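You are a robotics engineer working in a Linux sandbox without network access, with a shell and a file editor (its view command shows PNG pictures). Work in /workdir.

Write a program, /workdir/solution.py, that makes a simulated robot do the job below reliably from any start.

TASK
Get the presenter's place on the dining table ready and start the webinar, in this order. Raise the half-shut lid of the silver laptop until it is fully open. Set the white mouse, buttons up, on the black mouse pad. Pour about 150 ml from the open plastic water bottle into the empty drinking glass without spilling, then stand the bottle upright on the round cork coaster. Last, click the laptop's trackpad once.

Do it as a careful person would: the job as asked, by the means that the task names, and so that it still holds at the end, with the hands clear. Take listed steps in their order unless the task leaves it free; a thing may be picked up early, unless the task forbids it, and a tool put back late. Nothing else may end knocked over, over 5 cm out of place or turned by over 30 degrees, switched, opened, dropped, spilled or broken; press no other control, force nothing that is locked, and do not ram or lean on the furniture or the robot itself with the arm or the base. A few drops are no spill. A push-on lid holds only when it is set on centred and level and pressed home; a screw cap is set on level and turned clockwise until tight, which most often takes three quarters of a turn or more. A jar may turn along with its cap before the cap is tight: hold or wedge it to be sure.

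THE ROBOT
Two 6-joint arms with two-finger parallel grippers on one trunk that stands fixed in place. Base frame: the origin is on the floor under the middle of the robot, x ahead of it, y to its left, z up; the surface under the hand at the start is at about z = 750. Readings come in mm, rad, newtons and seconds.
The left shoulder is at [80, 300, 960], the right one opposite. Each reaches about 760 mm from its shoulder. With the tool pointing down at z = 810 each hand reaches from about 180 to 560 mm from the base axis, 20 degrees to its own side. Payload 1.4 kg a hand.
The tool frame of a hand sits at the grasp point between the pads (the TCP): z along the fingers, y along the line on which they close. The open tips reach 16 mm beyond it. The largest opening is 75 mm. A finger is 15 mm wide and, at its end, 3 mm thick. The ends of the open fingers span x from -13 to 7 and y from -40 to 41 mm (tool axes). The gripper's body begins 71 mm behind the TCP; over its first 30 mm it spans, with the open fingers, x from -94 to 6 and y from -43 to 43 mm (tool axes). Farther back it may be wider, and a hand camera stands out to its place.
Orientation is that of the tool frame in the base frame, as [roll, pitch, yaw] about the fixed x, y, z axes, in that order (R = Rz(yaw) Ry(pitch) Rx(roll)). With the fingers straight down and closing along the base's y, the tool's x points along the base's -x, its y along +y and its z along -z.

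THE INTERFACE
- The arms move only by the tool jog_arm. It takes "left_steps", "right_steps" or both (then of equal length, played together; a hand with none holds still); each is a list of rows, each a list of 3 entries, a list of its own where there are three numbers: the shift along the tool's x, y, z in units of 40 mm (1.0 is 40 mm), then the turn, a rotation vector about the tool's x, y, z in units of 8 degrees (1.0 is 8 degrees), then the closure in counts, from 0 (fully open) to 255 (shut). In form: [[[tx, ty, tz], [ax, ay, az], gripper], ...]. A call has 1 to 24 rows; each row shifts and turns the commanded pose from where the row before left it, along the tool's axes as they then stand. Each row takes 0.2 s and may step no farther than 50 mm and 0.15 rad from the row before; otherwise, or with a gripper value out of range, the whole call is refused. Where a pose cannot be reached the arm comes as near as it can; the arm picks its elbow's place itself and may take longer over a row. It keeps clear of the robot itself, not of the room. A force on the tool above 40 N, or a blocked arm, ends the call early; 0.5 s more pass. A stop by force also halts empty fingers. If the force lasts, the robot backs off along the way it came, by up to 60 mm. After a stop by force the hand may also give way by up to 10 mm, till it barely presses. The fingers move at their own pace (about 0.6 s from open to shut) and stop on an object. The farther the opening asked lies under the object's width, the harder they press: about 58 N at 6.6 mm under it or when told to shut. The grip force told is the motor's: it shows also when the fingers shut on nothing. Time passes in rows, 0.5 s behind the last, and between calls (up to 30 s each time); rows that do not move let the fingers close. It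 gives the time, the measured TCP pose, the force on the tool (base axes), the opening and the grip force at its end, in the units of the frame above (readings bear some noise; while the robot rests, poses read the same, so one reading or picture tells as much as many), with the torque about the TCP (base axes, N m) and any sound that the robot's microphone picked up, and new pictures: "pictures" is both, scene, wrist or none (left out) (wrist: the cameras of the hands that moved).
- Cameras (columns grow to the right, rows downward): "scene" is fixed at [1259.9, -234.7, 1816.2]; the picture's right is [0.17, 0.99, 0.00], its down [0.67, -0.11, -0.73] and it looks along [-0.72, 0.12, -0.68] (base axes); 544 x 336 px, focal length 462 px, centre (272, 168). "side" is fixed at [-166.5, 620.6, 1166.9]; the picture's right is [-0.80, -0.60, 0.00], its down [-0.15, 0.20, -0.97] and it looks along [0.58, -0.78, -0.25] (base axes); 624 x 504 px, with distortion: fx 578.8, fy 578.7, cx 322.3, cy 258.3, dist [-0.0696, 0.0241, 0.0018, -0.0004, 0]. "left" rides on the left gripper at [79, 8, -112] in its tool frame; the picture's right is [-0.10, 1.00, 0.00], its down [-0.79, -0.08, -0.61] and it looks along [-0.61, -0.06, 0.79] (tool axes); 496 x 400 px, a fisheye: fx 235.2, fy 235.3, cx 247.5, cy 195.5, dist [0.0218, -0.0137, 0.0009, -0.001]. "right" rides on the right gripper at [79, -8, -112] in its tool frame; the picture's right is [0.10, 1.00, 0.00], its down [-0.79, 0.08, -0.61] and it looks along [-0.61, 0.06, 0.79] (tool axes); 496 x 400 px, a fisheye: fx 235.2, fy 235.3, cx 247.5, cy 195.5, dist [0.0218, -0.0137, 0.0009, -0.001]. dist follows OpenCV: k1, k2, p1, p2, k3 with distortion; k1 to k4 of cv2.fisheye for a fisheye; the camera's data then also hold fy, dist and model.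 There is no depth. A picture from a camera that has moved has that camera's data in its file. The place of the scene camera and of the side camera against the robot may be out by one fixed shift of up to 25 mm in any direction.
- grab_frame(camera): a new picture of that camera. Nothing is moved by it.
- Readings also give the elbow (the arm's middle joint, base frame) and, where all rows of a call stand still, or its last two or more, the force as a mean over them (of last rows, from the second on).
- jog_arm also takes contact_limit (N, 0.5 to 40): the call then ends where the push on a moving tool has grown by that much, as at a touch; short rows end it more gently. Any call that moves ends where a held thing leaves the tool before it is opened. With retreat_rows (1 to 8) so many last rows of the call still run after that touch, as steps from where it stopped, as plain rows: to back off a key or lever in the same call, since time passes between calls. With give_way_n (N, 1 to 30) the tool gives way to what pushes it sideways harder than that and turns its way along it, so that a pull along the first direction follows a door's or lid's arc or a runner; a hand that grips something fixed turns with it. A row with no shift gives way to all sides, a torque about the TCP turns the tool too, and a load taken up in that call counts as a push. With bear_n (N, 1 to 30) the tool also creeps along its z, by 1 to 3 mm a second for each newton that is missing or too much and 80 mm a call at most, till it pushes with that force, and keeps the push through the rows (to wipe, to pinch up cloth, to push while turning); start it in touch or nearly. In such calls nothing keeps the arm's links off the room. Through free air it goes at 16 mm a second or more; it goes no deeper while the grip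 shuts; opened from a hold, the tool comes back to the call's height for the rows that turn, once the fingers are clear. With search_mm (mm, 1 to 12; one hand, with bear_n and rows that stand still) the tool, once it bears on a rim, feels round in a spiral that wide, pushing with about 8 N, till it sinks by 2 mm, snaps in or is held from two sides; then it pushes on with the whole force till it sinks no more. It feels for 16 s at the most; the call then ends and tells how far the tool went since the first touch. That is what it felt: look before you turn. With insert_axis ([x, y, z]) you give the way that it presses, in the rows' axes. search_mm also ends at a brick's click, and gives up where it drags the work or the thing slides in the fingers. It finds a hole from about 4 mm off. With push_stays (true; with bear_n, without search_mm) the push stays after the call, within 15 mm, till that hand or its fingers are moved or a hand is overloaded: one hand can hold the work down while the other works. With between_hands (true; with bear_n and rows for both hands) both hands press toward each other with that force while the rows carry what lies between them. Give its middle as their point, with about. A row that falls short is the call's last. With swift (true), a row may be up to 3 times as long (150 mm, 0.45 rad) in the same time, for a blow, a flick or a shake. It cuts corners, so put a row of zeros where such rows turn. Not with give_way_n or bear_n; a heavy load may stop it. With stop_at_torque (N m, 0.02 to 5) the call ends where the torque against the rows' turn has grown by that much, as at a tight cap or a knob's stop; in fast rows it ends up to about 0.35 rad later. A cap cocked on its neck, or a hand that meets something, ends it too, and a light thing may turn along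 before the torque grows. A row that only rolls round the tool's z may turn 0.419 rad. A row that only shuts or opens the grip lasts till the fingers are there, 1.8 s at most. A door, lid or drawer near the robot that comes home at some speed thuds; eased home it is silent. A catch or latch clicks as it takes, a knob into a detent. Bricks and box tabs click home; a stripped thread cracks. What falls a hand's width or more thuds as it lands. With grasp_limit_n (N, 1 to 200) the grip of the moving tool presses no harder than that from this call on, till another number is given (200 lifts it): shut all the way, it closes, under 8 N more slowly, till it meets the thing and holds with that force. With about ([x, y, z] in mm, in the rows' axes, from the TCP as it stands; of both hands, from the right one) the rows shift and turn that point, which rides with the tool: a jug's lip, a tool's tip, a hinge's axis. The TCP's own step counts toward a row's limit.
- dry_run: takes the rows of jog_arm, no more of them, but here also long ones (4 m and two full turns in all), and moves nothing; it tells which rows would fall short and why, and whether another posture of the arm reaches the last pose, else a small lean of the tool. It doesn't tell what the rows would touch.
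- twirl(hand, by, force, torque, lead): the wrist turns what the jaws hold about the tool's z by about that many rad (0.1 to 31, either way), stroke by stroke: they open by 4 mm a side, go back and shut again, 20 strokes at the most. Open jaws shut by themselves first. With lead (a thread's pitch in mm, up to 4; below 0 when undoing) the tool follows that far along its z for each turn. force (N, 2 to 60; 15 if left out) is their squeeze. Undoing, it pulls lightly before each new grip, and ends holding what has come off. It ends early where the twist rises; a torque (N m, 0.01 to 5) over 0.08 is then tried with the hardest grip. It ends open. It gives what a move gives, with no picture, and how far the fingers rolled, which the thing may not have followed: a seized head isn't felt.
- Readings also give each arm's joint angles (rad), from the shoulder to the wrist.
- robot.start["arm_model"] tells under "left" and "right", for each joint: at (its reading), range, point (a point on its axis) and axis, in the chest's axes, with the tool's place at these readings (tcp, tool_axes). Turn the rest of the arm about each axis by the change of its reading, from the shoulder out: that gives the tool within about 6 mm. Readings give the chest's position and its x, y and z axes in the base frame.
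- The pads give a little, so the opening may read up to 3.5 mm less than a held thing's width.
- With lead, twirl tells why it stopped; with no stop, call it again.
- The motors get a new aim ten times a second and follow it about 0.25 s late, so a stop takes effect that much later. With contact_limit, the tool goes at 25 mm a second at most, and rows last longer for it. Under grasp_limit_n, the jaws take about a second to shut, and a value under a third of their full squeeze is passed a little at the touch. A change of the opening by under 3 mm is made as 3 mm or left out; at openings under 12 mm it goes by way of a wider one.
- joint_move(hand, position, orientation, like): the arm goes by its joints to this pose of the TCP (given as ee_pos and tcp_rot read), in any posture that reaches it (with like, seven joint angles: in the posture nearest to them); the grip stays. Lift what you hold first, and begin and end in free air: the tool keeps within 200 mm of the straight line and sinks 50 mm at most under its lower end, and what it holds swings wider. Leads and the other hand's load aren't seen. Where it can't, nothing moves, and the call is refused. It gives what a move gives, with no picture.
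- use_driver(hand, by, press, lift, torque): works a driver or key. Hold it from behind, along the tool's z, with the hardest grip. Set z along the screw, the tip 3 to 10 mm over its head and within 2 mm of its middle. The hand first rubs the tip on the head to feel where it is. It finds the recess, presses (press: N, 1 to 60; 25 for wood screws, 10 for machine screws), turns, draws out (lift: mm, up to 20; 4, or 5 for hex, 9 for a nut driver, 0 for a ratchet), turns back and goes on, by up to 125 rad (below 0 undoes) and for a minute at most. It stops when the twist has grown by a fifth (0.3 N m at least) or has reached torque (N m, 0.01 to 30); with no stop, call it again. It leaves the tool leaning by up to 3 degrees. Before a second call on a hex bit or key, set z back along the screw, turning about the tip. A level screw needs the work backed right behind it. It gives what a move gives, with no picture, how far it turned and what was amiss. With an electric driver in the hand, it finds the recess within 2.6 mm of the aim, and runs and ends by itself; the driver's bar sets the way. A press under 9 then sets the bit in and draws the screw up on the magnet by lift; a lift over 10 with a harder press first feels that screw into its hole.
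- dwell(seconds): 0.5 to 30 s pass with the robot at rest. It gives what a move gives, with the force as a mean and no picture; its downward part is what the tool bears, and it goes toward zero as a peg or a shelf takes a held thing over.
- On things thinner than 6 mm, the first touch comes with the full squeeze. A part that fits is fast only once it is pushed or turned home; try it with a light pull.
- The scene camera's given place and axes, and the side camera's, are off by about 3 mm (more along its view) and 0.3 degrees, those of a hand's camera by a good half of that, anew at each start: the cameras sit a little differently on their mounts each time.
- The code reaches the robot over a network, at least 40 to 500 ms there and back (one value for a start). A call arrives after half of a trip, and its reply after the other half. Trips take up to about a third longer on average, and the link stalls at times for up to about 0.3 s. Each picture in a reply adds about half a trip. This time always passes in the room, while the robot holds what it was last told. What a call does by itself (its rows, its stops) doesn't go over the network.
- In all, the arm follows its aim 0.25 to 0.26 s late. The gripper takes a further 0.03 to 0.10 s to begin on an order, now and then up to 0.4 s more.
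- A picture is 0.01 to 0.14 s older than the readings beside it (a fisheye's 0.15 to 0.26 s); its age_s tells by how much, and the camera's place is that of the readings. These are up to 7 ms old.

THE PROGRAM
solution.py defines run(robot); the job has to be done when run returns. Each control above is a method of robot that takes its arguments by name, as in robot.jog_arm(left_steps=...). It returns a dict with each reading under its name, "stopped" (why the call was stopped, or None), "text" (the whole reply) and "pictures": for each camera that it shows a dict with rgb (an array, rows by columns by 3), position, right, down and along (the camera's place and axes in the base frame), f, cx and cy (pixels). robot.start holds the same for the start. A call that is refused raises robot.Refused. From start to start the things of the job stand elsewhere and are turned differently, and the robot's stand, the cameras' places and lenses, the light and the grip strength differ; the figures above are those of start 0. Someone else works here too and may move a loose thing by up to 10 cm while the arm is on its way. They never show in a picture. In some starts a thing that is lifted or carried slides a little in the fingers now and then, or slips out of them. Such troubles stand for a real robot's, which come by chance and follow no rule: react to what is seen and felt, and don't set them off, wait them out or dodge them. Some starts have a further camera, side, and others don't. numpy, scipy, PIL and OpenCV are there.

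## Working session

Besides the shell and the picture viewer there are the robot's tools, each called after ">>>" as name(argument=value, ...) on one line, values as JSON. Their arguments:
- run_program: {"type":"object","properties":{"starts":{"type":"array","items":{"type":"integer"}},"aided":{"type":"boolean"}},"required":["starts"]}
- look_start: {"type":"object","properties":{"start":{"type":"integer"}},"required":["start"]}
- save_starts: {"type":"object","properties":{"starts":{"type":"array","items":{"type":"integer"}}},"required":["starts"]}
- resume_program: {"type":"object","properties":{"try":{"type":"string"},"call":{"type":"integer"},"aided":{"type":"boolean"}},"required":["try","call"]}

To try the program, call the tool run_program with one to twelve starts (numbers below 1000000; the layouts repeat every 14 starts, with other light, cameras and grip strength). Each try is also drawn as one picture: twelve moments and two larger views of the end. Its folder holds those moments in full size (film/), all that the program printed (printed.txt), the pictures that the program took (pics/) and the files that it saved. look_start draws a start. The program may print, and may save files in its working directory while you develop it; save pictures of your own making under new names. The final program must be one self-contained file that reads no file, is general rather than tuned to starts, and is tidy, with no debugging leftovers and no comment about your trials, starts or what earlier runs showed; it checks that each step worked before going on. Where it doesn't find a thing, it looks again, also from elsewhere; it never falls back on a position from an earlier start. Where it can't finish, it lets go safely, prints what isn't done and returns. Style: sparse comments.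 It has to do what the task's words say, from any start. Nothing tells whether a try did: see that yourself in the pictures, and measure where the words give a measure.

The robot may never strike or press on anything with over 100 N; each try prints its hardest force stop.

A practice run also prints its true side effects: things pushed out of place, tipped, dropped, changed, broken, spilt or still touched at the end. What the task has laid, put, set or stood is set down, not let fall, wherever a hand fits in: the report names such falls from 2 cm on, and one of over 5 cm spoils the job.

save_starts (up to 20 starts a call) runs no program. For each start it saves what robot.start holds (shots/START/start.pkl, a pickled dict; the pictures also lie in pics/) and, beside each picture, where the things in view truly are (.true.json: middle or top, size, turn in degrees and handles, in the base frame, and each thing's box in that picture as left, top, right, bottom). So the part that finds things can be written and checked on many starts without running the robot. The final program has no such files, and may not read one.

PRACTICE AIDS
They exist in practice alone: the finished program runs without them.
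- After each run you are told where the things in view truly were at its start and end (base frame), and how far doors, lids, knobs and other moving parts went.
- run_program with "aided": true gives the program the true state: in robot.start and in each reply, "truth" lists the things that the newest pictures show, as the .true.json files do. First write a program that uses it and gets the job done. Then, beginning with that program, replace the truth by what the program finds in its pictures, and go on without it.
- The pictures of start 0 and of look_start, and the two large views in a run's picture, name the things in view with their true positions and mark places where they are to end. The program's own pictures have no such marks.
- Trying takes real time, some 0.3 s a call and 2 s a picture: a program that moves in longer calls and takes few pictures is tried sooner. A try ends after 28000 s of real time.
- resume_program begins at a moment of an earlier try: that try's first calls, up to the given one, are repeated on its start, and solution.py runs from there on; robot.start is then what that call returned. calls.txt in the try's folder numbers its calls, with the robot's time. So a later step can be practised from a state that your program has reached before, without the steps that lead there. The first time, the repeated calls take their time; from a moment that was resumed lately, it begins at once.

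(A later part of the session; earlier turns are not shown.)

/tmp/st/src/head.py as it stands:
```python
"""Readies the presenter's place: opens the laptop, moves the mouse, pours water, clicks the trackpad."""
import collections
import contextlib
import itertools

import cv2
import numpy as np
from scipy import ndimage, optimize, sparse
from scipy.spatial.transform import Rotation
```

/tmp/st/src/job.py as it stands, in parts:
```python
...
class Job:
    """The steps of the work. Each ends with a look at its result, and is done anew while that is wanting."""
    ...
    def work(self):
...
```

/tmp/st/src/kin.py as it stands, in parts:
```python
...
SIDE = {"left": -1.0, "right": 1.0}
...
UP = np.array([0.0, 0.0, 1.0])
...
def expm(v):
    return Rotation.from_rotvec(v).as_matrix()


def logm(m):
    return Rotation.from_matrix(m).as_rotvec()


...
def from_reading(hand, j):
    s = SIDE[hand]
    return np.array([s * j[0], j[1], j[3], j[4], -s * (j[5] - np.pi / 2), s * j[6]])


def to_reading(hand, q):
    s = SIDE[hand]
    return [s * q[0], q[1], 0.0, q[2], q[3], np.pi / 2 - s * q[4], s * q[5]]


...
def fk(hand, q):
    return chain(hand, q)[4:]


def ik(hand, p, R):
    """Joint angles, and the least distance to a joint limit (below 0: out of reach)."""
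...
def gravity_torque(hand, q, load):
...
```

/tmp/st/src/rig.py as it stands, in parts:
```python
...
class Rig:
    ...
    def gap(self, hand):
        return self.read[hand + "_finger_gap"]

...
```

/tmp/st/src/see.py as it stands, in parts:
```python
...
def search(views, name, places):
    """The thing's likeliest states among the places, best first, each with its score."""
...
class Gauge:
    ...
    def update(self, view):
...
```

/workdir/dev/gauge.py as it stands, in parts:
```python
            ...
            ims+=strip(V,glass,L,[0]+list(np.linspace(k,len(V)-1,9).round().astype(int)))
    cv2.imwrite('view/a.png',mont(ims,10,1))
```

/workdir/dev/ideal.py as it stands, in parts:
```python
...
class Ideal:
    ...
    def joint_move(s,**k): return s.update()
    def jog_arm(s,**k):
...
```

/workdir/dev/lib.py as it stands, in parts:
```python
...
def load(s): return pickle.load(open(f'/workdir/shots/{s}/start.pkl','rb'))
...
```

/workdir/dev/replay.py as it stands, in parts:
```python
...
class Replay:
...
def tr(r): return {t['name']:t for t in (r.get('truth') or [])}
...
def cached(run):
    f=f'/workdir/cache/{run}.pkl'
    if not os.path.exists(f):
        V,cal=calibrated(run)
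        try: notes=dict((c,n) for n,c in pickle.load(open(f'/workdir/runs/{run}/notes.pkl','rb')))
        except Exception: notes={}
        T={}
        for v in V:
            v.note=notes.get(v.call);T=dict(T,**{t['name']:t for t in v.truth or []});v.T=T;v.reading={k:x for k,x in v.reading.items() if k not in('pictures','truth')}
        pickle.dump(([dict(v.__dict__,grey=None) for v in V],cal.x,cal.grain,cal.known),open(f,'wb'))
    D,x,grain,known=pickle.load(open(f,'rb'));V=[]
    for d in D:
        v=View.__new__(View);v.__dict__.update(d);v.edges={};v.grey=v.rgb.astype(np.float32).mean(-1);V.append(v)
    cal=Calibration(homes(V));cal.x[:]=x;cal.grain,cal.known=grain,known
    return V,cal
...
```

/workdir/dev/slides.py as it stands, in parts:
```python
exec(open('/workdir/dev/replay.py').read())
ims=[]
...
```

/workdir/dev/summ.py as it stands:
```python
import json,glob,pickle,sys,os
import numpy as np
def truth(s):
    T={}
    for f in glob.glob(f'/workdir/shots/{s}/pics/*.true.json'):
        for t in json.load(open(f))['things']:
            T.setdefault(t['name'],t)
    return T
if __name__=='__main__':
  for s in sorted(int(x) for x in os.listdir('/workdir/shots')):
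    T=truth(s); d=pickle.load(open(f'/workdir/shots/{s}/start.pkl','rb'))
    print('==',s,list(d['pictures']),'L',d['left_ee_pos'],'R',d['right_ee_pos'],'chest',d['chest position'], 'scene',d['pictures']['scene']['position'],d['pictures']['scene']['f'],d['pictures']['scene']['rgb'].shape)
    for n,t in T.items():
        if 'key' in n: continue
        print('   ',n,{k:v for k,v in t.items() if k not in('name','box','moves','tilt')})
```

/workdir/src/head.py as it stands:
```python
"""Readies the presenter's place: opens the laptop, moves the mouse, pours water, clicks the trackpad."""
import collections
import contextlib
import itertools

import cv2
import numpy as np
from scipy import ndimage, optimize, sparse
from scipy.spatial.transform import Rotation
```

```bash
cd /workdir; export OMP_NUM_THREADS=1 OPENBLAS_NUM_THREADS=1; cat > dev/lagmax.py <<'E'
import pickle,sys,glob,re,numpy as np
exec(''.join(open(f'/workdir/src/{n}.py').read()+'\n' for n in open('/workdir/src/ORDER').read().split()))
np.set_printoptions(precision=3,suppress=True,linewidth=200)
out=[]
for d in sys.argv[1:]:
    try: L=pickle.load(open(f'{d}/log.pkl','rb'))
    except Exception: continue
    aim={};prev=L[0][2]
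    for i,(n,k,r) in enumerate(L):
        if n=='joint_move': aim[k['hand']]=(np.array(k['position']),Rotation.from_euler('xyz',k['orientation']).as_matrix())
        if n=='jog_arm':
            h='left' if 'left_steps' in k else 'right'
            if h in aim:
                p,R=aim[h];PP=[]
                for t,a,g in k[h+'_steps']:
                    p=p+R@np.array(t)*40;R=R@expm(np.array(a)*np.radians(8));PP.append((p,R))
                m=np.array(r[h+'_ee_pos']);mR=Rotation.from_euler('xyz',r[h+'_tcp_rot']).as_matrix()
                if r['stopped']:
                    row=int(re.search(r'row (\d+)',r['stopped'])[1]) if 'row' in r['stopped'] else len(PP)
                    p,R=PP[row-1]
                    if 'blocked' in r['stopped']: print('BLOCK',d,i,row,len(PP),(p-m).round(),np.linalg.norm(p-m).round(),np.linalg.norm(logm(R.T@mR)).round(3),ik(h,p,R)[0]-ik(h,m,mR)[0],[round(float(np.linalg.norm(x[0]-m))) for x in PP])
                    del aim[h]
                elif 'out of reach' in r['text']: del aim[h]
                else:
                    aim[h]=p,R; out.append((np.linalg.norm(p-m).round(),d,i,np.linalg.norm(logm(R.T@mR)).round(3),(ik(h,p,R)[0]-ik(h,m,mR)[0])))
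out.sort(key=lambda o:-o[0])
seen={}
for o in out:
    seen[o[1]]=seen.get(o[1],0)+1
    if seen[o[1]]<=2 and o[0]>20: print(*o)
E
python3 dev/lagmax.py runs/01[3-9]* runs/020* | cut -c1-220 | head -70
```

```text
BLOCK runs/020_start43 135 7 7 [12.  7. 87.] 88.0 0.197 [ 0.001 -0.061 -0.039 -0.097 -0.001  0.   ] [11, 25, 40, 56, 72, 88, 88]
BLOCK runs/020_start54 294 9 9 [-54.   9. -75.] 93.0 0.26 [0.002 0.054 0.041 0.164 0.023 0.031] [21, 14, 7, 1, 7, 14, 31, 65, 93]
98.0 runs/019_start9 152 0.245 [-0.     0.072  0.038  0.134  0.02   0.024]
96.0 runs/019_start9 212 0.243 [-0.002  0.071  0.035  0.137  0.021  0.026]
92.0 runs/020_start51 293 0.235 [-0.005  0.055  0.052  0.128 -0.015 -0.023]
87.0 runs/018_start28 231 0.248 [ 0.     0.05   0.047  0.151 -0.    -0.002]
87.0 runs/018_start28 387 0.237 [ 0.003  0.063  0.039  0.134 -0.005  0.001]
86.0 runs/019_start3 446 0.238 [-0.002  0.059  0.043  0.134  0.006  0.012]
86.0 runs/020_start55 277 0.235 [-0.     0.056  0.038  0.14  -0.016 -0.027]
85.0 runs/019_start3 202 0.232 [-0.001  0.061  0.038  0.134  0.017  0.028]
84.0 runs/017_start28 25 0.234 [ 0.002  0.051  0.047  0.135 -0.     0.003]
83.0 runs/020_start49 280 0.223 [0.001 0.055 0.041 0.127 0.015 0.021]
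82.0 runs/017_start28 7 0.235 [-0.     0.052  0.043  0.14   0.002  0.002]
80.0 runs/020_start48 264 0.219 [0.002 0.053 0.042 0.123 0.018 0.023]
78.0 runs/019_start1 422 0.22 [-0.001  0.049  0.051  0.121  0.021  0.016]
78.0 runs/020_start43 310 0.224 [-0.003  0.052  0.042  0.13  -0.02  -0.029]
77.0 runs/019_start1 158 0.227 [0.001 0.052 0.033 0.142 0.022 0.026]
75.0 runs/016_start28 39 0.212 [0.003 0.044 0.04  0.128 0.003 0.004]
73.0 runs/016_start28 54 0.201 [0.001 0.053 0.029 0.119 0.001 0.003]
64.0 runs/020_start46 153 0.139 [-0.004 -0.051 -0.032 -0.057  0.002  0.   ]
60.0 runs/014_start28 6 0.161 [-0.001  0.043  0.034  0.084 -0.001  0.001]
59.0 runs/013_start38 176 0.144 [-0.    -0.05  -0.03  -0.063  0.009 -0.001]
58.0 runs/014_start28 4 0.154 [ 0.002  0.047  0.028  0.079 -0.001  0.005]
58.0 runs/020_start55 143 0.155 [ 0.001 -0.047 -0.027 -0.082  0.004  0.002]
55.0 runs/020_start49 149 0.147 [ 0.    -0.051 -0.023 -0.074 -0.002  0.001]
54.0 runs/020_start51 147 0.144 [-0.    -0.042 -0.027 -0.076  0.002 -0.   ]
53.0 runs/013_start38 178 0.147 [ 0.003 -0.047 -0.016 -0.082 -0.005  0.008]
53.0 runs/020_start46 155 0.144 [ 0.002 -0.047 -0.012 -0.083 -0.009  0.007]
51.0 runs/020_start44 159 0.136 [-0.001 -0.043 -0.026 -0.068  0.009  0.   ]
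48.0 runs/013_start28 141 0.136 [ 0.    -0.041 -0.022 -0.073  0.004 -0.001]
48.0 runs/020_start48 136 0.136 [-0.001 -0.036 -0.029 -0.07   0.002 -0.003]
47.0 runs/020_start44 352 0.126 [0.    0.035 0.044 0.046 0.024 0.007]
47.0 runs/020_start54 158 0.135 [ 0.002 -0.039 -0.024 -0.072  0.011  0.001]
44.0 runs/013_start31 317 0.078 [-0.005  0.059  0.018  0.     0.004 -0.004]
43.0 runs/013_start31 163 0.13 [-0.001 -0.036 -0.026 -0.067 -0.012  0.001]
40.0 runs/013_start28 292 0.096 [-0.002  0.048  0.002  0.046  0.005  0.   ]
33.0 runs/020_start43 278 0.096 [ 0.004 -0.007 -0.03  -0.06   0.003  0.003]
33.0 runs/020_start54 160 0.121 [-0.001 -0.036 -0.005 -0.075  0.02  -0.007]
21.0 runs/015_start28 7 0.05 [ 0.001 -0.017 -0.011 -0.022 -0.    -0.002]
21.0 runs/015_start28 33 0.04 [-0.002 -0.017 -0.022 -0.001 -0.002 -0.001]
```

```bash
cd /workdir; cp solution.py /tmp/sol_before.py; cat > solution.py <<'E'
import numpy as np
from scipy.spatial.transform import Rotation
def run(robot):
    r=robot.start
    R=Rotation.from_euler('xyz',r['right_tcp_rot']).as_matrix()
    z0=r['right_ee_pos'][2]; c=0
    def go(dz,n,rest=1):
        nonlocal c
        rows=[[(R.T@[0,0,dz/n/40]).tolist(),[0,0,0],255]]*n+[[[0,0,0],[0,0,0],255]]*rest
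        r=robot.jog_arm(right_steps=rows); c+=dz
        print(f'cmd {c:.0f} rose {r["right_ee_pos"][2]-z0:.1f}',r['right_ee_pos'],r['right_contact_force'],r['stopped'])
        return r['stopped']
    for k in range(10):
        if go(12,2): return
    go(0,1,8)
    go(-30,10)
    go(30,2)
    go(-60,12)
    go(60,4)
    go(-120,20)
    go(90,6)
E
```

```text
(no output)
```

>>> resume_program(try="020_start43", call=134)

```text
start 43: the program ran to its end; ended at 210 s after 17 calls; force stops 0; side effects: water bottle is still touched; picture: runs/021_start43/film.png
truly, at the start (base frame, mm): laptop lid middle [626.0, 288.0, 847.0], turned to 44.8 degrees (shut 0.0, open 105.0); computer mouse middle [474.0, -14.0, 764.0], turned 156.0 degrees; mouse pad middle [370.0, 160.0, 762.0], turned 45.0 degrees; water bottle middle [735.0, 30.0, 856.0], turned 84.0 degrees; drinking glass middle [614.0, -158.0, 805.0], turned 171.0 degrees; cork coaster middle [758.0, -232.0, 753.0], turned 105.0 degrees; trackpad middle [596.0, 396.0, 765.0], slid to -0.0 (shut 0.0, open 1.0); right arrow key middle [489.0, 298.0, 764.0], slid to -0.0 (shut 0.0, open 2.0); right shift key middle [505.0, 282.0, 764.0], slid to -0.0 (shut 0.0, open 2.0); down arrow key middle [507.0, 303.0, 764.0], slid to -0.0 (shut 0.0, open 2.0); enter key middle [506.0, 262.0, 764.0], slid to -0.0 (shut 0.0, open 2.0); backslash key middle [504.0, 242.0, 764.0], slid to -0.0 (shut 0.0, open 2.0); up arrow key middle [526.0, 308.0, 764.0], slid to -0.0 (shut 0.0, open 2.0); delete key middle [514.0, 225.0, 764.0], slid to -0.0 (shut 0.0, open 2.0); right bracket key middle [523.0, 247.0, 764.0], slid to -0.0 (shut 0.0, open 2.0); quote key middle [531.0, 270.0, 764.0], slid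 to -0.0 (shut 0.0, open 2.0)
truly, at the end (base frame, mm): laptop lid middle [657.0, 176.0, 869.0], turned to 107.1 degrees (shut 0.0, open 105.0); computer mouse middle [376.0, 146.0, 768.0], turned 135.0 degrees; mouse pad middle [370.0, 160.0, 762.0], turned 45.0 degrees; water bottle middle [719.0, 25.0, 859.0], turned 85.0 degrees; drinking glass middle [614.0, -158.0, 805.0], turned 171.0 degrees; cork coaster middle [758.0, -232.0, 753.0], turned 105.0 degrees; trackpad middle [597.0, 395.0, 766.0], slid to -0.0 (shut 0.0, open 1.0); live key middle [668.0, 248.0, 766.0], slid to -0.0 (shut 0.0, open 2.0); save key middle [649.0, 243.0, 765.0], slid to -0.0 (shut 0.0, open 2.0); record key middle [687.0, 254.0, 766.0], slid to -0.0 (shut 0.0, open 2.0); home key middle [630.0, 238.0, 765.0], slid to -0.0 (shut 0.0, open 2.0); mute key middle [707.0, 259.0, 766.0], slid to -0.0 (shut 0.0, open 2.0); bright key middle [726.0, 264.0, 766.0], slid to -0.0 (shut 0.0, open 2.0); dim key middle [745.0, 269.0, 766.0], slid to -0.0 (shut 0.0, open 2.0); 5 key middle [667.0, 266.0, 766.0], slid to -0.0 (shut 0.0, open 2.0); 6 key middle [649.0, 260.0, 765.0], slid to -0.0 (shut 0.0, open 2.0)
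truly, parts that move: laptop lid turns from 0 (shut) to 105 (open) degrees: 44.8 at the start, 44.8 to 107.1 on the way, 107.1 at the end; trackpad slides from 0 (shut) to 1 (open) mm: -0 at the start, -0 to -0 on the way, -0 at the end; right arrow key slides from 0 (shut) to 2 (open) mm: -0 at the start, -0 to -0 on the way, -0 at the end; right shift key slides from 0 (shut) to 2 (open) mm: -0 at the start, -0 to -0 on the way, -0 at the end; down arrow key slides from 0 (shut) to 2 (open) mm: -0 at the start, -0 to -0 on the way, -0 at the end; enter key slides from 0 (shut) to 2 (open) mm: -0 at the start, -0 to -0 on the way, -0 at the end; backslash key slides from 0 (shut) to 2 (open) mm: -0 at the start, -0 to -0 on the way, -0 at the end; up arrow key slides from 0 (shut) to 2 (open) mm: -0 at the start, -0 to -0 on the way, -0 at the end
cmd 12 rose 0.8 [741.5, 35.1, 862.9] [5.7, 1.7, -2.7] None
cmd 24 rose 1.6 [740.2, 34.5, 863.7] [3.9, 1.7, -3.9] None
cmd 36 rose 1.9 [738.4, 33.6, 864.0] [-2.2, -1.0, -2.6] None
cmd 48 rose 3.0 [736.6, 32.4, 865.1] [-0.7, 0.0, -4.8] None
cmd 60 rose 3.4 [734.1, 31.5, 865.5] [-6.9, -3.7, -3.4] None
cmd 72 rose 4.0 [731.4, 30.3, 866.1] [-9.1, -5.5, -3.9] None
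cmd 84 rose 4.9 [729.0, 29.0, 867.0] [-1.6, -1.0, -6.7] None
cmd 96 rose 23.2 [730.4, 30.2, 885.3] [-1.0, -1.9, -5.1] None
cmd 108 rose 43.6 [732.4, 31.4, 905.7] [8.7, 3.5, -7.1] None
cmd 120 rose 63.3 [731.5, 30.8, 925.4] [-3.9, -2.6, -1.9] None
cmd 120 rose 63.3 [731.5, 30.9, 925.4] [-3.8, -2.2, -2.4] None
cmd 90 rose 13.7 [729.0, 30.0, 875.8] [2.0, 1.6, -4.3] None
cmd 120 rose 58.7 [731.5, 30.9, 920.8] [-5.4, -2.1, -3.2] None
cmd 60 rose 3.6 [731.0, 30.8, 865.7] [-4.8, -2.5, -3.0] None
cmd 120 rose 54.7 [731.1, 30.9, 916.8] [3.9, 1.1, -5.4] None
cmd 0 rose 0.0 [739.3, 35.8, 862.1] [-7.7, -4.3, 3.4] None
cmd 90 rose 4.9 [727.6, 29.8, 867.0] [-1.2, -1.4, -7.4] None
```

```bash
cd /workdir; cat src/head.py src/kin.py > solution.py; cat >> solution.py <<'E'
K=np.array([80.0, 80, 80, 10, 10, 10])
def run(robot):
    np.set_printoptions(precision=3,suppress=True,linewidth=200)
    r=robot.start;h='right'
    p=np.array(r['right_ee_pos']);R=Rotation.from_euler('xyz',r['right_tcp_rot']).as_matrix()
    q=from_reading(h,r['right_joint angles'])
    r=robot.joint_move(hand=h,position=p.tolist(),orientation=r['right_tcp_rot'],like=to_reading(h,q))
    z0=p[2]; c=0
    def go(dz,n,rest=1):
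        nonlocal c
        rows=[[(R.T@[0,0,dz/n/40]).tolist(),[0,0,0],255]]*n+[[[0,0,0],[0,0,0],255]]*rest
        r=robot.jog_arm(right_steps=rows); c+=dz
        q=from_reading(h,r['right_joint angles']);qc,m=ik(h,p+c*UP,R)
        by=(gravity_torque(h,q,1)-gravity_torque(h,q,0))/K
        print(f'cmd {c:.0f} rose {r["right_ee_pos"][2]-z0:.1f}',qc[1:4],(q-qc)[1:4],((q-qc)/by)[1:4],r['stopped'],'reach' in r['text'])
        return r['stopped']
    for k in range(10):
        if go(16,2): return
    go(-30,4);go(-30,4);go(-30,4);go(-70,10)
    if go(88,6): return
    go(-88,10)
    go(110,7)
E
```

```text
(no output)
```

>>> resume_program(try="020_start43", call=134)

```text
start 43: the program ran to its end; ended at 207 s after 18 calls; force stops 0; side effects: water bottle is still touched; picture: runs/022_start43/film.png
truly, at the start (base frame, mm): laptop lid middle [626.0, 288.0, 847.0], turned to 44.8 degrees (shut 0.0, open 105.0); computer mouse middle [474.0, -14.0, 764.0], turned 156.0 degrees; mouse pad middle [370.0, 160.0, 762.0], turned 45.0 degrees; water bottle middle [735.0, 30.0, 856.0], turned 84.0 degrees; drinking glass middle [614.0, -158.0, 805.0], turned 171.0 degrees; cork coaster middle [758.0, -232.0, 753.0], turned 105.0 degrees; trackpad middle [596.0, 396.0, 765.0], slid to -0.0 (shut 0.0, open 1.0); right arrow key middle [489.0, 298.0, 764.0], slid to -0.0 (shut 0.0, open 2.0); right shift key middle [505.0, 282.0, 764.0], slid to -0.0 (shut 0.0, open 2.0); down arrow key middle [507.0, 303.0, 764.0], slid to -0.0 (shut 0.0, open 2.0); enter key middle [506.0, 262.0, 764.0], slid to -0.0 (shut 0.0, open 2.0); backslash key middle [504.0, 242.0, 764.0], slid to -0.0 (shut 0.0, open 2.0); up arrow key middle [526.0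, 308.0, 764.0], slid to -0.0 (shut 0.0, open 2.0); delete key middle [514.0, 225.0, 764.0], slid to -0.0 (shut 0.0, open 2.0); right bracket key middle [523.0, 247.0, 764.0], slid to -0.0 (shut 0.0, open 2.0); quote key middle [531.0, 270.0, 764.0], slid to -0.0 (shut 0.0, open 2.0)
truly, at the end (base frame, mm): laptop lid middle [657.0, 176.0, 869.0], turned to 107.1 degrees (shut 0.0, open 105.0); computer mouse middle [376.0, 146.0, 768.0], turned 135.0 degrees; mouse pad middle [370.0, 160.0, 762.0], turned 45.0 degrees; water bottle middle [715.0, 21.0, 860.0], turned 84.0 degrees; drinking glass middle [614.0, -158.0, 805.0], turned 171.0 degrees; cork coaster middle [758.0, -232.0, 753.0], turned 105.0 degrees; trackpad middle [597.0, 395.0, 766.0], slid to -0.0 (shut 0.0, open 1.0); live key middle [668.0, 248.0, 766.0], slid to -0.0 (shut 0.0, open 2.0); save key middle [649.0, 243.0, 765.0], slid to -0.0 (shut 0.0, open 2.0); record key middle [687.0, 254.0, 766.0], slid to -0.0 (shut 0.0, open 2.0); home key middle [630.0, 238.0, 765.0], slid to -0.0 (shut 0.0, open 2.0); mute key middle [707.0, 259.0, 766.0], slid to -0.0 (shut 0.0, open 2.0); f8 key middle [611.0, 232.0, 765.0], slid to -0.0 (shut 0.0, open 2.0); bright key middle [726.0, 264.0, 766.0], slid to -0.0 (shut 0.0, open 2.0); f9 key middle [592.0, 227.0, 765.0], slid to -0.0 (shut 0.0, open 2.0); dim key middle [745.0, 269.0, 766.0], slid to -0.0 (shut 0.0, open 2.0)
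truly, parts that move: laptop lid turns from 0 (shut) to 105 (open) degrees: 44.8 at the start, 44.8 to 107.1 on the way, 107.1 at the end; trackpad slides from 0 (shut) to 1 (open) mm: -0 at the start, -0 to -0 on the way, -0 at the end; right arrow key slides from 0 (shut) to 2 (open) mm: -0 at the start, -0 to -0 on the way, -0 at the end; right shift key slides from 0 (shut) to 2 (open) mm: -0 at the start, -0 to -0 on the way, -0 at the end; down arrow key slides from 0 (shut) to 2 (open) mm: -0 at the start, -0 to -0 on the way, -0 at the end; enter key slides from 0 (shut) to 2 (open) mm: -0 at the start, -0 to -0 on the way, -0 at the end; backslash key slides from 0 (shut) to 2 (open) mm: -0 at the start, -0 to -0 on the way, -0 at the end; up arrow key slides from 0 (shut) to 2 (open) mm: -0 at the start, -0 to -0 on the way, -0 at the end
solution.py:133: RuntimeWarning: divide by zero encountered in divide
  print(f'cmd {c:.0f} rose {r["right_ee_pos"][2]-z0:.1f}',qc[1:4],(q-qc)[1:4],((q-qc)/by)[1:4],r['stopped'],'reach' in r['text'])
cmd 16 rose 1.6 [ 1.402  0.604 -0.295] [ 0.026 -0.    -0.021] [ 0.285 -0.001 -0.094] None False
cmd 32 rose 2.7 [ 1.372  0.602 -0.262] [0.035 0.005 0.004] [0.391 0.09  0.017] None False
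cmd 48 rose 3.6 [ 1.347  0.588 -0.224] [0.042 0.018 0.02 ] [0.469 0.305 0.089] None False
cmd 64 rose 4.3 [ 1.328  0.562 -0.179] [0.051 0.026 0.045] [0.569 0.443 0.208] None False
cmd 80 rose 5.3 [ 1.317  0.521 -0.127] [0.058 0.036 0.066] [0.649 0.63  0.308] None False
cmd 96 rose 21.0 [ 1.318  0.455 -0.062] [0.052 0.044 0.072] [0.578 0.77  0.339] None False
cmd 112 rose 46.8 [1.355 0.317 0.04 ] [0.026 0.07  0.054] [0.287 1.221 0.255] None False
cmd 128 rose 52.9 [1.362 0.24  0.109] [0.017 0.121 0.02 ] [0.187 2.104 0.094] None True
cmd 144 rose 76.2 [1.332 0.24  0.139] [0.031 0.071 0.051] [0.344 1.236 0.239] None False
cmd 160 rose 78.2 [1.303 0.24  0.169] [0.058 0.067 0.019] [0.653 1.165 0.091] None True
cmd 130 rose 37.4 [1.359 0.24  0.113] [-0.041  0.301 -0.094] [-0.458  5.246 -0.444] None False
cmd 100 rose 21.0 [ 1.322  0.432 -0.042] [-0.01   0.2   -0.044] [-0.113  3.488 -0.204] None False
cmd 70 rose 3.5 [ 1.323  0.549 -0.16 ] [ 0.007  0.133 -0.009] [ 0.08   2.323 -0.04 ] None False
cmd 0 rose -0.8 [ 1.438  0.595 -0.322] [-0.002  0.039 -0.067] [-0.02   0.658 -0.293] None False
cmd 88 rose 4.2 [ 1.316  0.492 -0.096] [ 0.024  0.171 -0.07 ] [ 0.272  2.981 -0.323] None False
cmd 0 rose -0.9 [ 1.438  0.595 -0.322] [-0.016  0.066 -0.085] [-0.175  1.12  -0.371] None False
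cmd 110 rose 4.9 [1.345 0.346 0.021] [-0.022  0.303 -0.103] [-0.245  5.325 -0.488] None False
```

```bash
cd /workdir; cat src/head.py src/kin.py > solution.py; cat >> solution.py <<'E'
K=np.array([80.0, 80, 80, 10, 10, 10])
def run(robot):
    np.set_printoptions(precision=3,suppress=True,linewidth=200)
    r=robot.start;h='right'
    p=np.array(r['right_ee_pos']);R=Rotation.from_euler('xyz',r['right_tcp_rot']).as_matrix()
    q0=from_reading(h,r['right_joint angles']);off=p-fk(h,q0)[0]
    S={'r':r}
    def anchor():
        r=S['r'];q=from_reading(h,r['right_joint angles'])
        S['r']=robot.joint_move(hand=h,position=r['right_ee_pos'],orientation=r['right_tcp_rot'],like=to_reading(h,q))
        S['aim']=np.array(r['right_ee_pos']),Rotation.from_euler('xyz',r['right_tcp_rot']).as_matrix()
    anchor()
    by=(gravity_torque(h,q0,1)-gravity_torque(h,q0,0))/K
    def go(kg,dz,n,rest=1):
        qa=ik(h,S['aim'][0]-off,S['aim'][1])[0];qb=ik(h,p-off+dz*UP,R)[0]-kg*by
        rows=[];p0,R0=S['aim']
        for s in np.linspace(0,1,n+1)[1:]:
            a,A=fk(h,qa+s*(qb-qa));a=a+off
            rows.append([(R0.T@(a-p0)/40).tolist(),(logm(R0.T@A)/np.radians(8)).tolist(),255]);p0,R0=a,A
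        r=S['r']=robot.jog_arm(right_steps=rows+[[[0,0,0],[0,0,0],255]]*rest);S['aim']=p0,R0
        mR=Rotation.from_euler('xyz',r['right_tcp_rot']).as_matrix()
        print(f'kg {kg} dz {dz} n {n}+{rest}: rose {r["right_ee_pos"][2]-p[2]:.1f} lag {np.linalg.norm(p0-r["right_ee_pos"]):.0f} {np.linalg.norm(logm(R0.T@mR)):.3f}',(r['stopped'] or '')[:20],'reach' in r['text'])
        if r['stopped']: anchor()
    go(.4,28,6);go(0,0,8)
    go(.2,0,3);go(.4,0,3);go(.4,28,6);go(.4,28,1,10);go(0,0,10)
    go(.4,28,18);go(0,0,10)
    go(.4,28,6,0);go(0,0,10)
    go(.55,28,6,3);go(0,0,10)
    go(.55,28,22,1);go(0,0,10)
    for kg in (.2,.4,.6,.8): go(-kg,0,3,4)
    go(0,0,10)
E
```

```text
(no output)
```

>>> resume_program(try="020_start43", call=134)

```text
start 43: the program ran to its end; ended at 234 s after 23 calls; force stops 0; side effects: water bottle is still touched; picture: runs/023_start43/film.png
truly, at the start (base frame, mm): laptop lid middle [626.0, 288.0, 847.0], turned to 44.8 degrees (shut 0.0, open 105.0); computer mouse middle [474.0, -14.0, 764.0], turned 156.0 degrees; mouse pad middle [370.0, 160.0, 762.0], turned 45.0 degrees; water bottle middle [735.0, 30.0, 856.0], turned 84.0 degrees; drinking glass middle [614.0, -158.0, 805.0], turned 171.0 degrees; cork coaster middle [758.0, -232.0, 753.0], turned 105.0 degrees; trackpad middle [596.0, 396.0, 765.0], slid to -0.0 (shut 0.0, open 1.0); right arrow key middle [489.0, 298.0, 764.0], slid to -0.0 (shut 0.0, open 2.0); right shift key middle [505.0, 282.0, 764.0], slid to -0.0 (shut 0.0, open 2.0); down arrow key middle [507.0, 303.0, 764.0], slid to -0.0 (shut 0.0, open 2.0); enter key middle [506.0, 262.0, 764.0], slid to -0.0 (shut 0.0, open 2.0); backslash key middle [504.0,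 242.0, 764.0], slid to -0.0 (shut 0.0, open 2.0); up arrow key middle [526.0, 308.0, 764.0], slid to -0.0 (shut 0.0, open 2.0); delete key middle [514.0, 225.0, 764.0], slid to -0.0 (shut 0.0, open 2.0); right bracket key middle [523.0, 247.0, 764.0], slid to -0.0 (shut 0.0, open 2.0); quote key middle [531.0, 270.0, 764.0], slid to -0.0 (shut 0.0, open 2.0)
truly, at the end (base frame, mm): laptop lid middle [657.0, 176.0, 869.0], turned to 107.1 degrees (shut 0.0, open 105.0); computer mouse middle [376.0, 146.0, 768.0], turned 135.0 degrees; mouse pad middle [370.0, 160.0, 762.0], turned 45.0 degrees; water bottle middle [733.0, 30.0, 857.0], turned 84.0 degrees; drinking glass middle [614.0, -158.0, 805.0], turned 171.0 degrees; cork coaster middle [758.0, -232.0, 753.0], turned 105.0 degrees; trackpad middle [597.0, 395.0, 766.0], slid to -0.0 (shut 0.0, open 1.0); record key middle [687.0, 254.0, 766.0], slid to -0.0 (shut 0.0, open 2.0); live key middle [668.0, 248.0, 766.0], slid to -0.0 (shut 0.0, open 2.0); mute key middle [707.0, 259.0, 766.0], slid to -0.0 (shut 0.0, open 2.0); save key middle [649.0, 243.0, 765.0], slid to -0.0 (shut 0.0, open 2.0); bright key middle [726.0, 264.0, 766.0], slid to -0.0 (shut 0.0, open 2.0); home key middle [630.0, 238.0, 765.0], slid to -0.0 (shut 0.0, open 2.0); dim key middle [745.0, 269.0, 766.0], slid to -0.0 (shut 0.0, open 2.0); f8 key middle [611.0, 232.0, 765.0], slid to -0.0 (shut 0.0, open 2.0); escape key middle [764.0, 275.0, 766.0], slid to -0.0 (shut 0.0, open 2.0)
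truly, parts that move: laptop lid turns from 0 (shut) to 105 (open) degrees: 44.8 at the start, 44.8 to 107.1 on the way, 107.1 at the end; trackpad slides from 0 (shut) to 1 (open) mm: -0 at the start, -0 to -0 on the way, -0 at the end; right arrow key slides from 0 (shut) to 2 (open) mm: -0 at the start, -0 to -0 on the way, -0 at the end; right shift key slides from 0 (shut) to 2 (open) mm: -0 at the start, -0 to -0 on the way, -0 at the end; down arrow key slides from 0 (shut) to 2 (open) mm: -0 at the start, -0 to -0 on the way, -0 at the end; enter key slides from 0 (shut) to 2 (open) mm: -0 at the start, -0 to -0 on the way, -0 at the end; backslash key slides from 0 (shut) to 2 (open) mm: -0 at the start, -0 to -0 on the way, -0 at the end; up arrow key slides from 0 (shut) to 2 (open) mm: -0 at the start, -0 to -0 on the way, -0 at the end
kg 0.4 dz 28 n 6+1: rose 9.4 lag 79 0.173  False
kg 0 dz 0 n 8+1: rose 0.5 lag 2 0.026  False
kg 0.2 dz 0 n 3+1: rose 1.5 lag 29 0.094  False
kg 0.4 dz 0 n 3+1: rose 3.8 lag 57 0.156  False
kg 0.4 dz 28 n 6+1: rose 7.2 lag 82 0.177  False
kg 0.4 dz 28 n 1+10: rose 7.6 lag 81 0.177  False
kg 0 dz 0 n 10+1: rose 0.7 lag 3 0.024  False
kg 0.4 dz 28 n 18+1: rose 8.4 lag 80 0.178  False
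kg 0 dz 0 n 10+1: rose 0.8 lag 2 0.022  False
kg 0.4 dz 28 n 6+0: rose 1.2 lag 88 0.196 stopped in row 6 (ri False
kg 0 dz 0 n 10+1: rose 0.4 lag 2 0.028  False
kg 0.55 dz 28 n 6+3: rose 26.5 lag 85 0.194  False
kg 0 dz 0 n 10+1: rose 0.4 lag 3 0.029  False
kg 0.55 dz 28 n 22+1: rose 27.3 lag 84 0.191  False
kg 0 dz 0 n 10+1: rose 0.7 lag 3 0.031  False
kg -0.2 dz 0 n 3+4: rose -0.5 lag 29 0.049  False
kg -0.4 dz 0 n 3+4: rose -1.8 lag 58 0.124  False
kg -0.6 dz 0 n 3+4: rose -3.0 lag 87 0.197  False
kg -0.8 dz 0 n 3+4: rose 0.4 lag 120 0.284 stopped in row 7 (ri False
kg 0 dz 0 n 10+1: rose 0.6 lag 1 0.019  False
```

```bash
cd /workdir; cat dev/replay.py; cat dev/mont.py | head -20; python3 - <<'E'
import pickle,numpy as np,cv2
L=pickle.load(open('/workdir/runs/020_start43/log.pkl','rb'))
rows=[]
for idx in ((143,144,145,146),(155,156,157,158)):
    ims=[]
    for i in idx:
        (n,p),=L[i][2]['pictures'].items()
        im=p['rgb'][...,::-1];im=cv2.resize(im,(int(im.shape[1]*360/im.shape[0]),360));im=im.copy();cv2.putText(im,f'{i} {n}',(5,15),0,.5,(0,255,255));ims.append(im)
    rows.append(np.hstack(ims))
cv2.imwrite('view/a.png',np.vstack(rows))
E
```

```text
# replays a run offline through the current solution.py; usage: exec then replay(run)
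exec(open('/workdir/dev/lib.py').read())
class Replay:
    class Refused(Exception): pass
    def __init__(s,run):
        s.old=pickle.load(open(f'/workdir/runs/{run}/log.pkl','rb'));s.start=s.old[0][2];s.log=[s.old[0]];s.notes=[]
    def __getattr__(s,name):
        def call(**k):
            s.log.append(s.old[len(s.log)]);assert s.log[-1][0]==name,(len(s.log),name);return s.log[-1][2]
        return call
def aims(run):
    log=pickle.load(open(f'/workdir/runs/{run}/log.pkl','rb'));r=log[0][2];out=[]
    told=lambda r,h:(np.array(r[h+'_ee_pos']),Rotation.from_euler('xyz',r[h+'_tcp_rot']).as_matrix())
    A={h:told(r,h) for h in SIDE}
    for n,(name,k,r) in enumerate(log):
        if name=='joint_move': A[k['hand']]=(np.array(k['position']),Rotation.from_euler('xyz',k['orientation']).as_matrix())
        if name!='jog_arm':continue
        for h in SIDE:
            if h+'_steps' in k:
                p,R=A[h]
                for t,w,_ in k[h+'_steps']: p=p+R@np.array(t)*40;R=R@expm(np.array(w)*np.radians(8))
                A[h]=(p,R) if not r['stopped'] else told(r,h)
                out.append((n,h,(p,R),told(r,h),r,k))
    return out
def tr(r): return {t['name']:t for t in (r.get('truth') or [])}
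def homes(V): return {v.hand:v.q for v in V[:4] if v.hand}
def calibrated(run,nsurvey=15):
    V=load_views(run);cal=Calibration(homes(V));cal.survey(V[:nsurvey] if V[3].name=='side' else V[:nsurvey-1]);n=nsurvey if V[3].name=='side' else nsurvey-1
    for v in V[n:]: cal.register(v)
    return V,cal
RUNS=sorted([os.path.basename(p) for p in glob.glob('/workdir/runs/00[89]_start*')],key=lambda r:int(r.split('start')[1]))
def cached(run):
    f=f'/workdir/cache/{run}.pkl'
    if not os.path.exists(f):
        V,cal=calibrated(run)
        try: notes=dict((c,n) for n,c in pickle.load(open(f'/workdir/runs/{run}/notes.pkl','rb')))
        except Exception: notes={}
        T={}
        for v in V:
            v.note=notes.get(v.call);T=dict(T,**{t['name']:t for t in v.truth or []});v.T=T;v.reading={k:x for k,x in v.reading.items() if k not in('pictures','truth')}
        pickle.dump(([dict(v.__dict__,grey=None) for v in V],cal.x,cal.grain,cal.known),open(f,'wb'))
    D,x,grain,known=pickle.load(open(f,'rb'));V=[]
    for d in D:
        v=View.__new__(View);v.__dict__.update(d);v.edges={};v.grey=v.rgb.astype(np.float32).mean(-1);V.append(v)
    cal=Calibration(homes(V));cal.x[:]=x;cal.grain,cal.known=grain,known
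    return V,cal
def upright(v,c,size=(150,170),px=0.5,gamma=0.7):
    c=np.array(c,float);d=unit(c-v.pos);r=unit(np.cross(d,UP));u=np.cross(r,d)
    a,b=np.meshgrid(np.arange(-size[0]/2,size[0]/2,px),np.arange(size[1]/2,-size[1]/2,-px))
    uv=v.project(c+a[...,None]*r+b[...,None]*u).astype(np.float32)
    return cv2.remap(bgr(v,1,gamma),uv,None,cv2.INTER_CUBIC)
def label(im,s): cv2.putText(im,str(s),(3,14),0,0.45,(0,255,255),1);return im

NAMES={'glass':'drinking glass','bottle':'water bottle','coaster':'cork coaster','pad':'mouse pad','mouse':'computer mouse','laptop':'laptop lid'}
def true_state(T,name):
    t=T[NAMES[name]]
    if name=='laptop': return laptop_from(t).state
    s=np.r_[t['centre'][:2],750.]
    return np.r_[s,np.radians(t['yaw']+(90 if name=='mouse' else 60))] if name in('mouse','pad') else s
def err(name,s,T):
    d=s-true_state(T,name)
    if name=='laptop': d[2]=(d[2]+np.pi)%(2*np.pi)-np.pi;d[2:]=np.degrees(d[2:]);return d.round(1).tolist()
    if len(d)==4: m=np.pi if name=='mouse' else 2*np.pi;d[3]=np.degrees((d[3]+m/2)%m-m/2)
    return np.delete(d,2).round(1).tolist()
import pickle,sys,cv2,numpy as np
def mont(ims,cols,scale=1):
    h=max(i.shape[0] for i in ims); w=max(i.shape[1] for i in ims)
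    rows=(len(ims)+cols-1)//cols
    M=np.zeros((rows*h,cols*w,3),np.uint8)
    for k,i in enumerate(ims):
        M[k//cols*h:k//cols*h+i.shape[0],k%cols*w:k%cols*w+i.shape[1]]=i
    if scale!=1: M=cv2.resize(M,None,fx=scale,fy=scale,interpolation=cv2.INTER_CUBIC if scale>1 else cv2.INTER_AREA)
    return M
if __name__=='__main__':
    cam=sys.argv[1]; ss=[int(x) for x in sys.argv[3:]]
    ims=[]
    for s in ss:
        d=pickle.load(open(f'/workdir/shots/{s}/start.pkl','rb'))
        if cam in d['pictures']:
            im=d['pictures'][cam]['rgb'][:,:,::-1].copy()
            cv2.putText(im,str(s),(5,20),0,0.7,(0,255,255),2); ims.append(im)
    cv2.imwrite(sys.argv[2],mont(ims,3))
```

View /workdir/view/a.png

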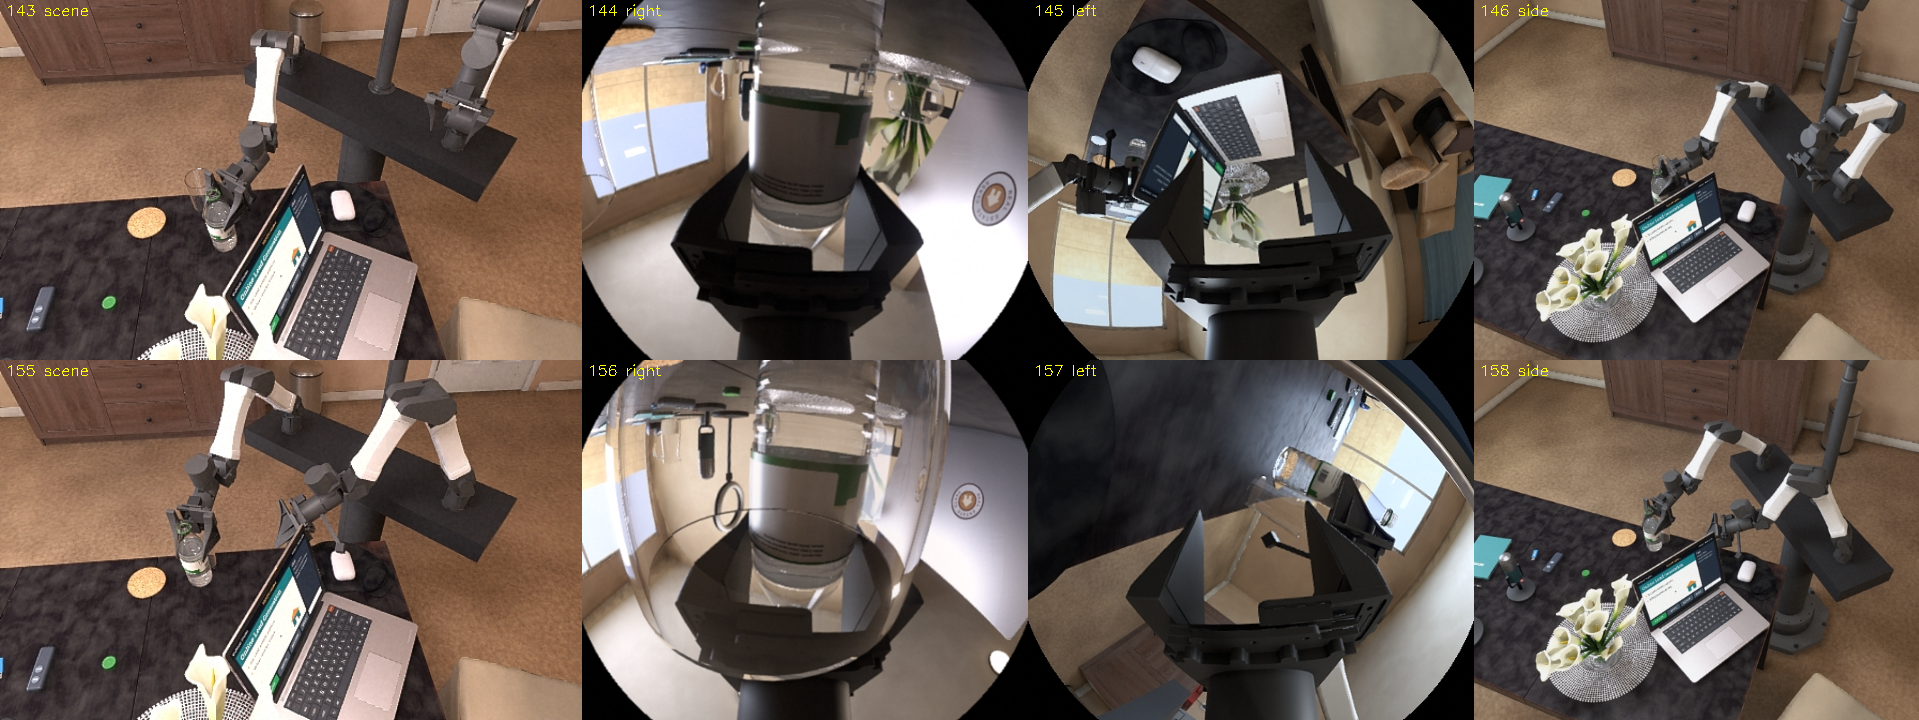

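```bash
cd /workdir; export OMP_NUM_THREADS=1 OPENBLAS_NUM_THREADS=1; cat dev/lib.py | head -30; cat src/cam.py; cat > dev/mkchecks.py <<'E'
import sys
exec(open('/workdir/dev/replay.py').read())
for run in sys.argv[1:]:
    robot=Replay(run);job=Job(robot);out=[];T={}
    look=job.rig.look;recent=[]
    def spy(name):
        v=look(name);recent.append(v);return v
    job.rig.look=spy
    check=job.watch.check
    def spy2(*needed):
        at={k:v.copy() for k,v in job.at.items()};recent.clear()
        try: return check(*needed)
        finally:
            for n,k,r in robot.log: T.update(tr(r))
            out.append(dict(call=len(robot.log)-1,needed=needed,at=at,T=dict(T),views=[dict(v.__dict__,grey=None,edges={}) for v in recent],held=dict(job.world.held),
                            joints={h:job.rig.joints(h) for h in SIDE},gap={h:job.rig.gap(h) for h in SIDE}))
    job.watch.check=spy2
    try: job.work()
    except BaseException as e: print(run,'ended',repr(e)[:80])
    pickle.dump((out,job.watch.places),open(f'/workdir/cache/checks_{run}.pkl','wb'));print(run,len(out),len(robot.log),len(robot.old),flush=True)
E
(python3 dev/mkchecks.py 020_start43 020_start44 020_start46 020_start48 > /tmp/o1 2>&1 & python3 dev/mkchecks.py 020_start49 020_start51 020_start54 020_start55 > /tmp/o2 2>&1; wait); cat /tmp/o1 /tmp/o2
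```

```text
import sys,pickle,json,glob,os,time
for f in open('/workdir/src/ORDER').read().split():
    if os.path.exists(f'/workdir/src/{f}.py'): exec(compile(open(f'/workdir/src/{f}.py').read(),f'/workdir/src/{f}.py','exec'))
np.set_printoptions(precision=3,suppress=True,linewidth=200)
sys.path.insert(0,'/workdir/dev')
from summ import truth
from mont import mont
def load(s): return pickle.load(open(f'/workdir/shots/{s}/start.pkl','rb'))
def draw(im,v,P,col=(0,255,0),sc=1,closed=False,dots=False):
    uv=(v.project(P)+0.5)*sc-0.5
    if dots:
        for p in uv.reshape(-1,2): cv2.circle(im,tuple(int(x) for x in np.round(p)),1,col,-1)
    else: cv2.polylines(im,[np.round(uv*16).astype(np.int32)],closed,col,1,cv2.LINE_AA,4)
def circ(c,r,z,n=48):
    a=np.linspace(0,2*np.pi,n); return np.stack([c[0]+r*np.cos(a),c[1]+r*np.sin(a),np.full(n,z)],-1)
def draw_truth(im,v,T,sc=1):
    if 'cork coaster' in T: draw(im,v,circ(T['cork coaster']['centre'],50,756),sc=sc)
    if 'water bottle' in T:
        c=T['water bottle']['centre']
        for r,z in((32,755),(14,963)): draw(im,v,circ(c,r,z),sc=sc)
    if 'drinking glass' in T:
        c=T['drinking glass']['centre']
        for r,z in((28,750),(35.5,860)): draw(im,v,circ(c,r,z),sc=sc)
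    if 'computer mouse' in T:
        t=T['computer mouse'];R=rot(2,np.radians(t['yaw']));draw(im,v,np.array([[-29,-51,0],[29,-51,0],[29,51,0],[-29,51,0]])@R.T+t['centre'],sc=sc,closed=True)
    if 'laptop lid' in T:
        t=T['laptop lid'];a=unit(t['axis']);n=np.cross(UP,a);an=np.radians(t['now']);e=n*np.cos(an)+UP*np.sin(an);p=np.array(t['pivot'])
        def rect(e,p):
            c=[p-176*a,p+176*a,p+176*a+243*e,p-176*a+243*e,p-176*a]
            return np.concatenate([np.linspace(c[i],c[i+1],20) for i in range(4)])
GRIPPER_OUTLINE = {
    "left": [(184, 160), (198, 180), (198, 288), (247, 288), (247, 264), (309, 258), (299, 150), (313, 148),
             (388, 220), (406, 258), (366, 332), (325, 372), (325, 400), (188, 400), (188, 370), (140, 325), (98, 264)],
    "right": [(180, 150), (196, 150), (186, 260), (248, 266), (248, 292), (293, 292), (295, 180), (306, 162), (318, 166),
              (398, 267), (352, 335), (308, 372), (308, 400), (173, 400), (173, 372), (125, 332), (86, 266), (104, 222)]}


class View:
    """A picture with its camera; R holds the picture's right, down and along as columns."""

    def __init__(self, pic, hand=None, q=None, load=0.0, gap=75.0):
        self.rgb = np.asarray(pic["rgb"])
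        self.h, self.w = self.rgb.shape[:2]
        self.pos = np.array(pic["position"], float)
        u, _, vt = np.linalg.svd(np.array([pic["right"], pic["down"], pic["along"]], float).T)
        self.R = u @ vt
        self.f = np.array([pic["f"], pic.get("fy", pic["f"])], float)
        self.c = np.array([pic["cx"], pic["cy"]], float)
        self.fisheye = pic.get("model") == "fisheye"
        self.k = np.zeros(5)
        if pic.get("dist") is not None:
            self.k[:len(pic["dist"])] = pic["dist"]
        if not self.k.any():
            self.c -= 0.5
        self.hand, self.q, self.load = hand, q, load
        self.told = self.pos, self.R
        self.slack, self.edges = np.zeros(6), {}
        self.grey = self.rgb.astype(np.float32).mean(-1)
        self.free = np.ones((self.h, self.w), np.uint8)
        if hand:
            self.free[:] = 0
            cv2.circle(self.free, (int(self.c[0]), int(self.c[1])), int(1.095 * self.f[0]), 1, -1)
            outline = np.array(GRIPPER_OUTLINE[hand])
            cv2.fillPoly(self.free, [cv2.convexHull(outline) if gap < 59 else outline], 0)

    def _bend(self, t):
        k, s = self.k, t * t
        return t * (1 + s * (k[0] + s * (k[1] + s * (k[2] + s * k[3]))))

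    def _distort(self, xy):
        k, x, y = self.k, xy[..., 0], xy[..., 1]
        s = np.minimum(x * x + y * y, 2.0)
        g = 1 + s * (k[0] + s * (k[1] + s * k[4]))
        return np.stack([x * g + 2 * k[2] * x * y + k[3] * (s + 2 * x * x),
                         y * g + k[2] * (s + 2 * y * y) + 2 * k[3] * x * y], -1)

    def pixels(self, d):
        if self.fisheye:
            r = np.maximum(np.hypot(d[..., 0], d[..., 1]), 1e-9)
            t = np.minimum(np.arctan2(r, d[..., 2]), 1.6)
            return d[..., :2] * (self._bend(t) / r)[..., None] * self.f + self.c
        return self._distort(d[..., :2] / np.maximum(d[..., 2:], 1e-3)) * self.f + self.c

    def project(self, p):
        return self.pixels((np.asarray(p, float) - self.pos) @ self.R)

    def bearings(self, uv):
        xy = (np.asarray(uv, float) - self.c) / self.f
        if self.fisheye:
            r = np.maximum(np.linalg.norm(xy, axis=-1), 1e-9)
            t = r.copy()
            for _ in range(6):
                t = t + r - self._bend(t)
            return np.concatenate([xy * (np.sin(t) / r)[..., None], np.cos(t)[..., None]], -1)
        g = xy.copy()
        for _ in range(6):
            g = g + xy - self._distort(g)
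        return unit(np.concatenate([g, np.ones_like(g[..., :1])], -1))

    def rays(self, uv):
        return self.bearings(uv) @ self.R.T

    def on_level(self, uv, z):
        d = self.rays(uv)
        return self.pos + d * ((z - self.pos[2]) / np.minimum(d[..., 2], -1e-6))[..., None]

    def sample(self, image, p, nearest=False):
        """The image's values at the world points p; 0 outside of it."""
        uv = self.project(p).astype(np.float32)
        return lookup(image, uv, nearest)


def lookup(image, uv, nearest=False):
    flat = uv.reshape(-1, 2).astype(np.float32)
    grid = np.concatenate([flat, np.zeros((-len(flat) % 256, 2), np.float32)]).reshape(-1, 256, 2)
    out = cv2.remap(image, grid, None, cv2.INTER_NEAREST if nearest else cv2.INTER_LINEAR)
    return out.reshape((-1,) + image.shape[2:])[:len(flat)].reshape(uv.shape[:-1] + image.shape[2:])
Trying anew to pour the water: stopped in row 7 (right hand): the arm was blocked; the commanded pose is now the measured one
Trying anew to pour the water: the glass has moved
Trying anew to pour the water: the glass is out of sight
Trying anew to pour the water: the glass has moved
020_start43 30 313 316
Trying anew to pour the water: the glass has moved
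Trying anew to pour the water: the glass is out of sight
Trying anew to pour the water: the glass has moved
020_start44 39 393 396
Trying anew to stand the bottle on the coaster: the bottle is out of sight
020_start46 ended IndexError('list index out of range')
020_start46 36 372 372
020_start48 23 267 270
020_start49 23 283 286
020_start51 26 296 299
020_start54 27 297 300
020_start55 25 280 283
```

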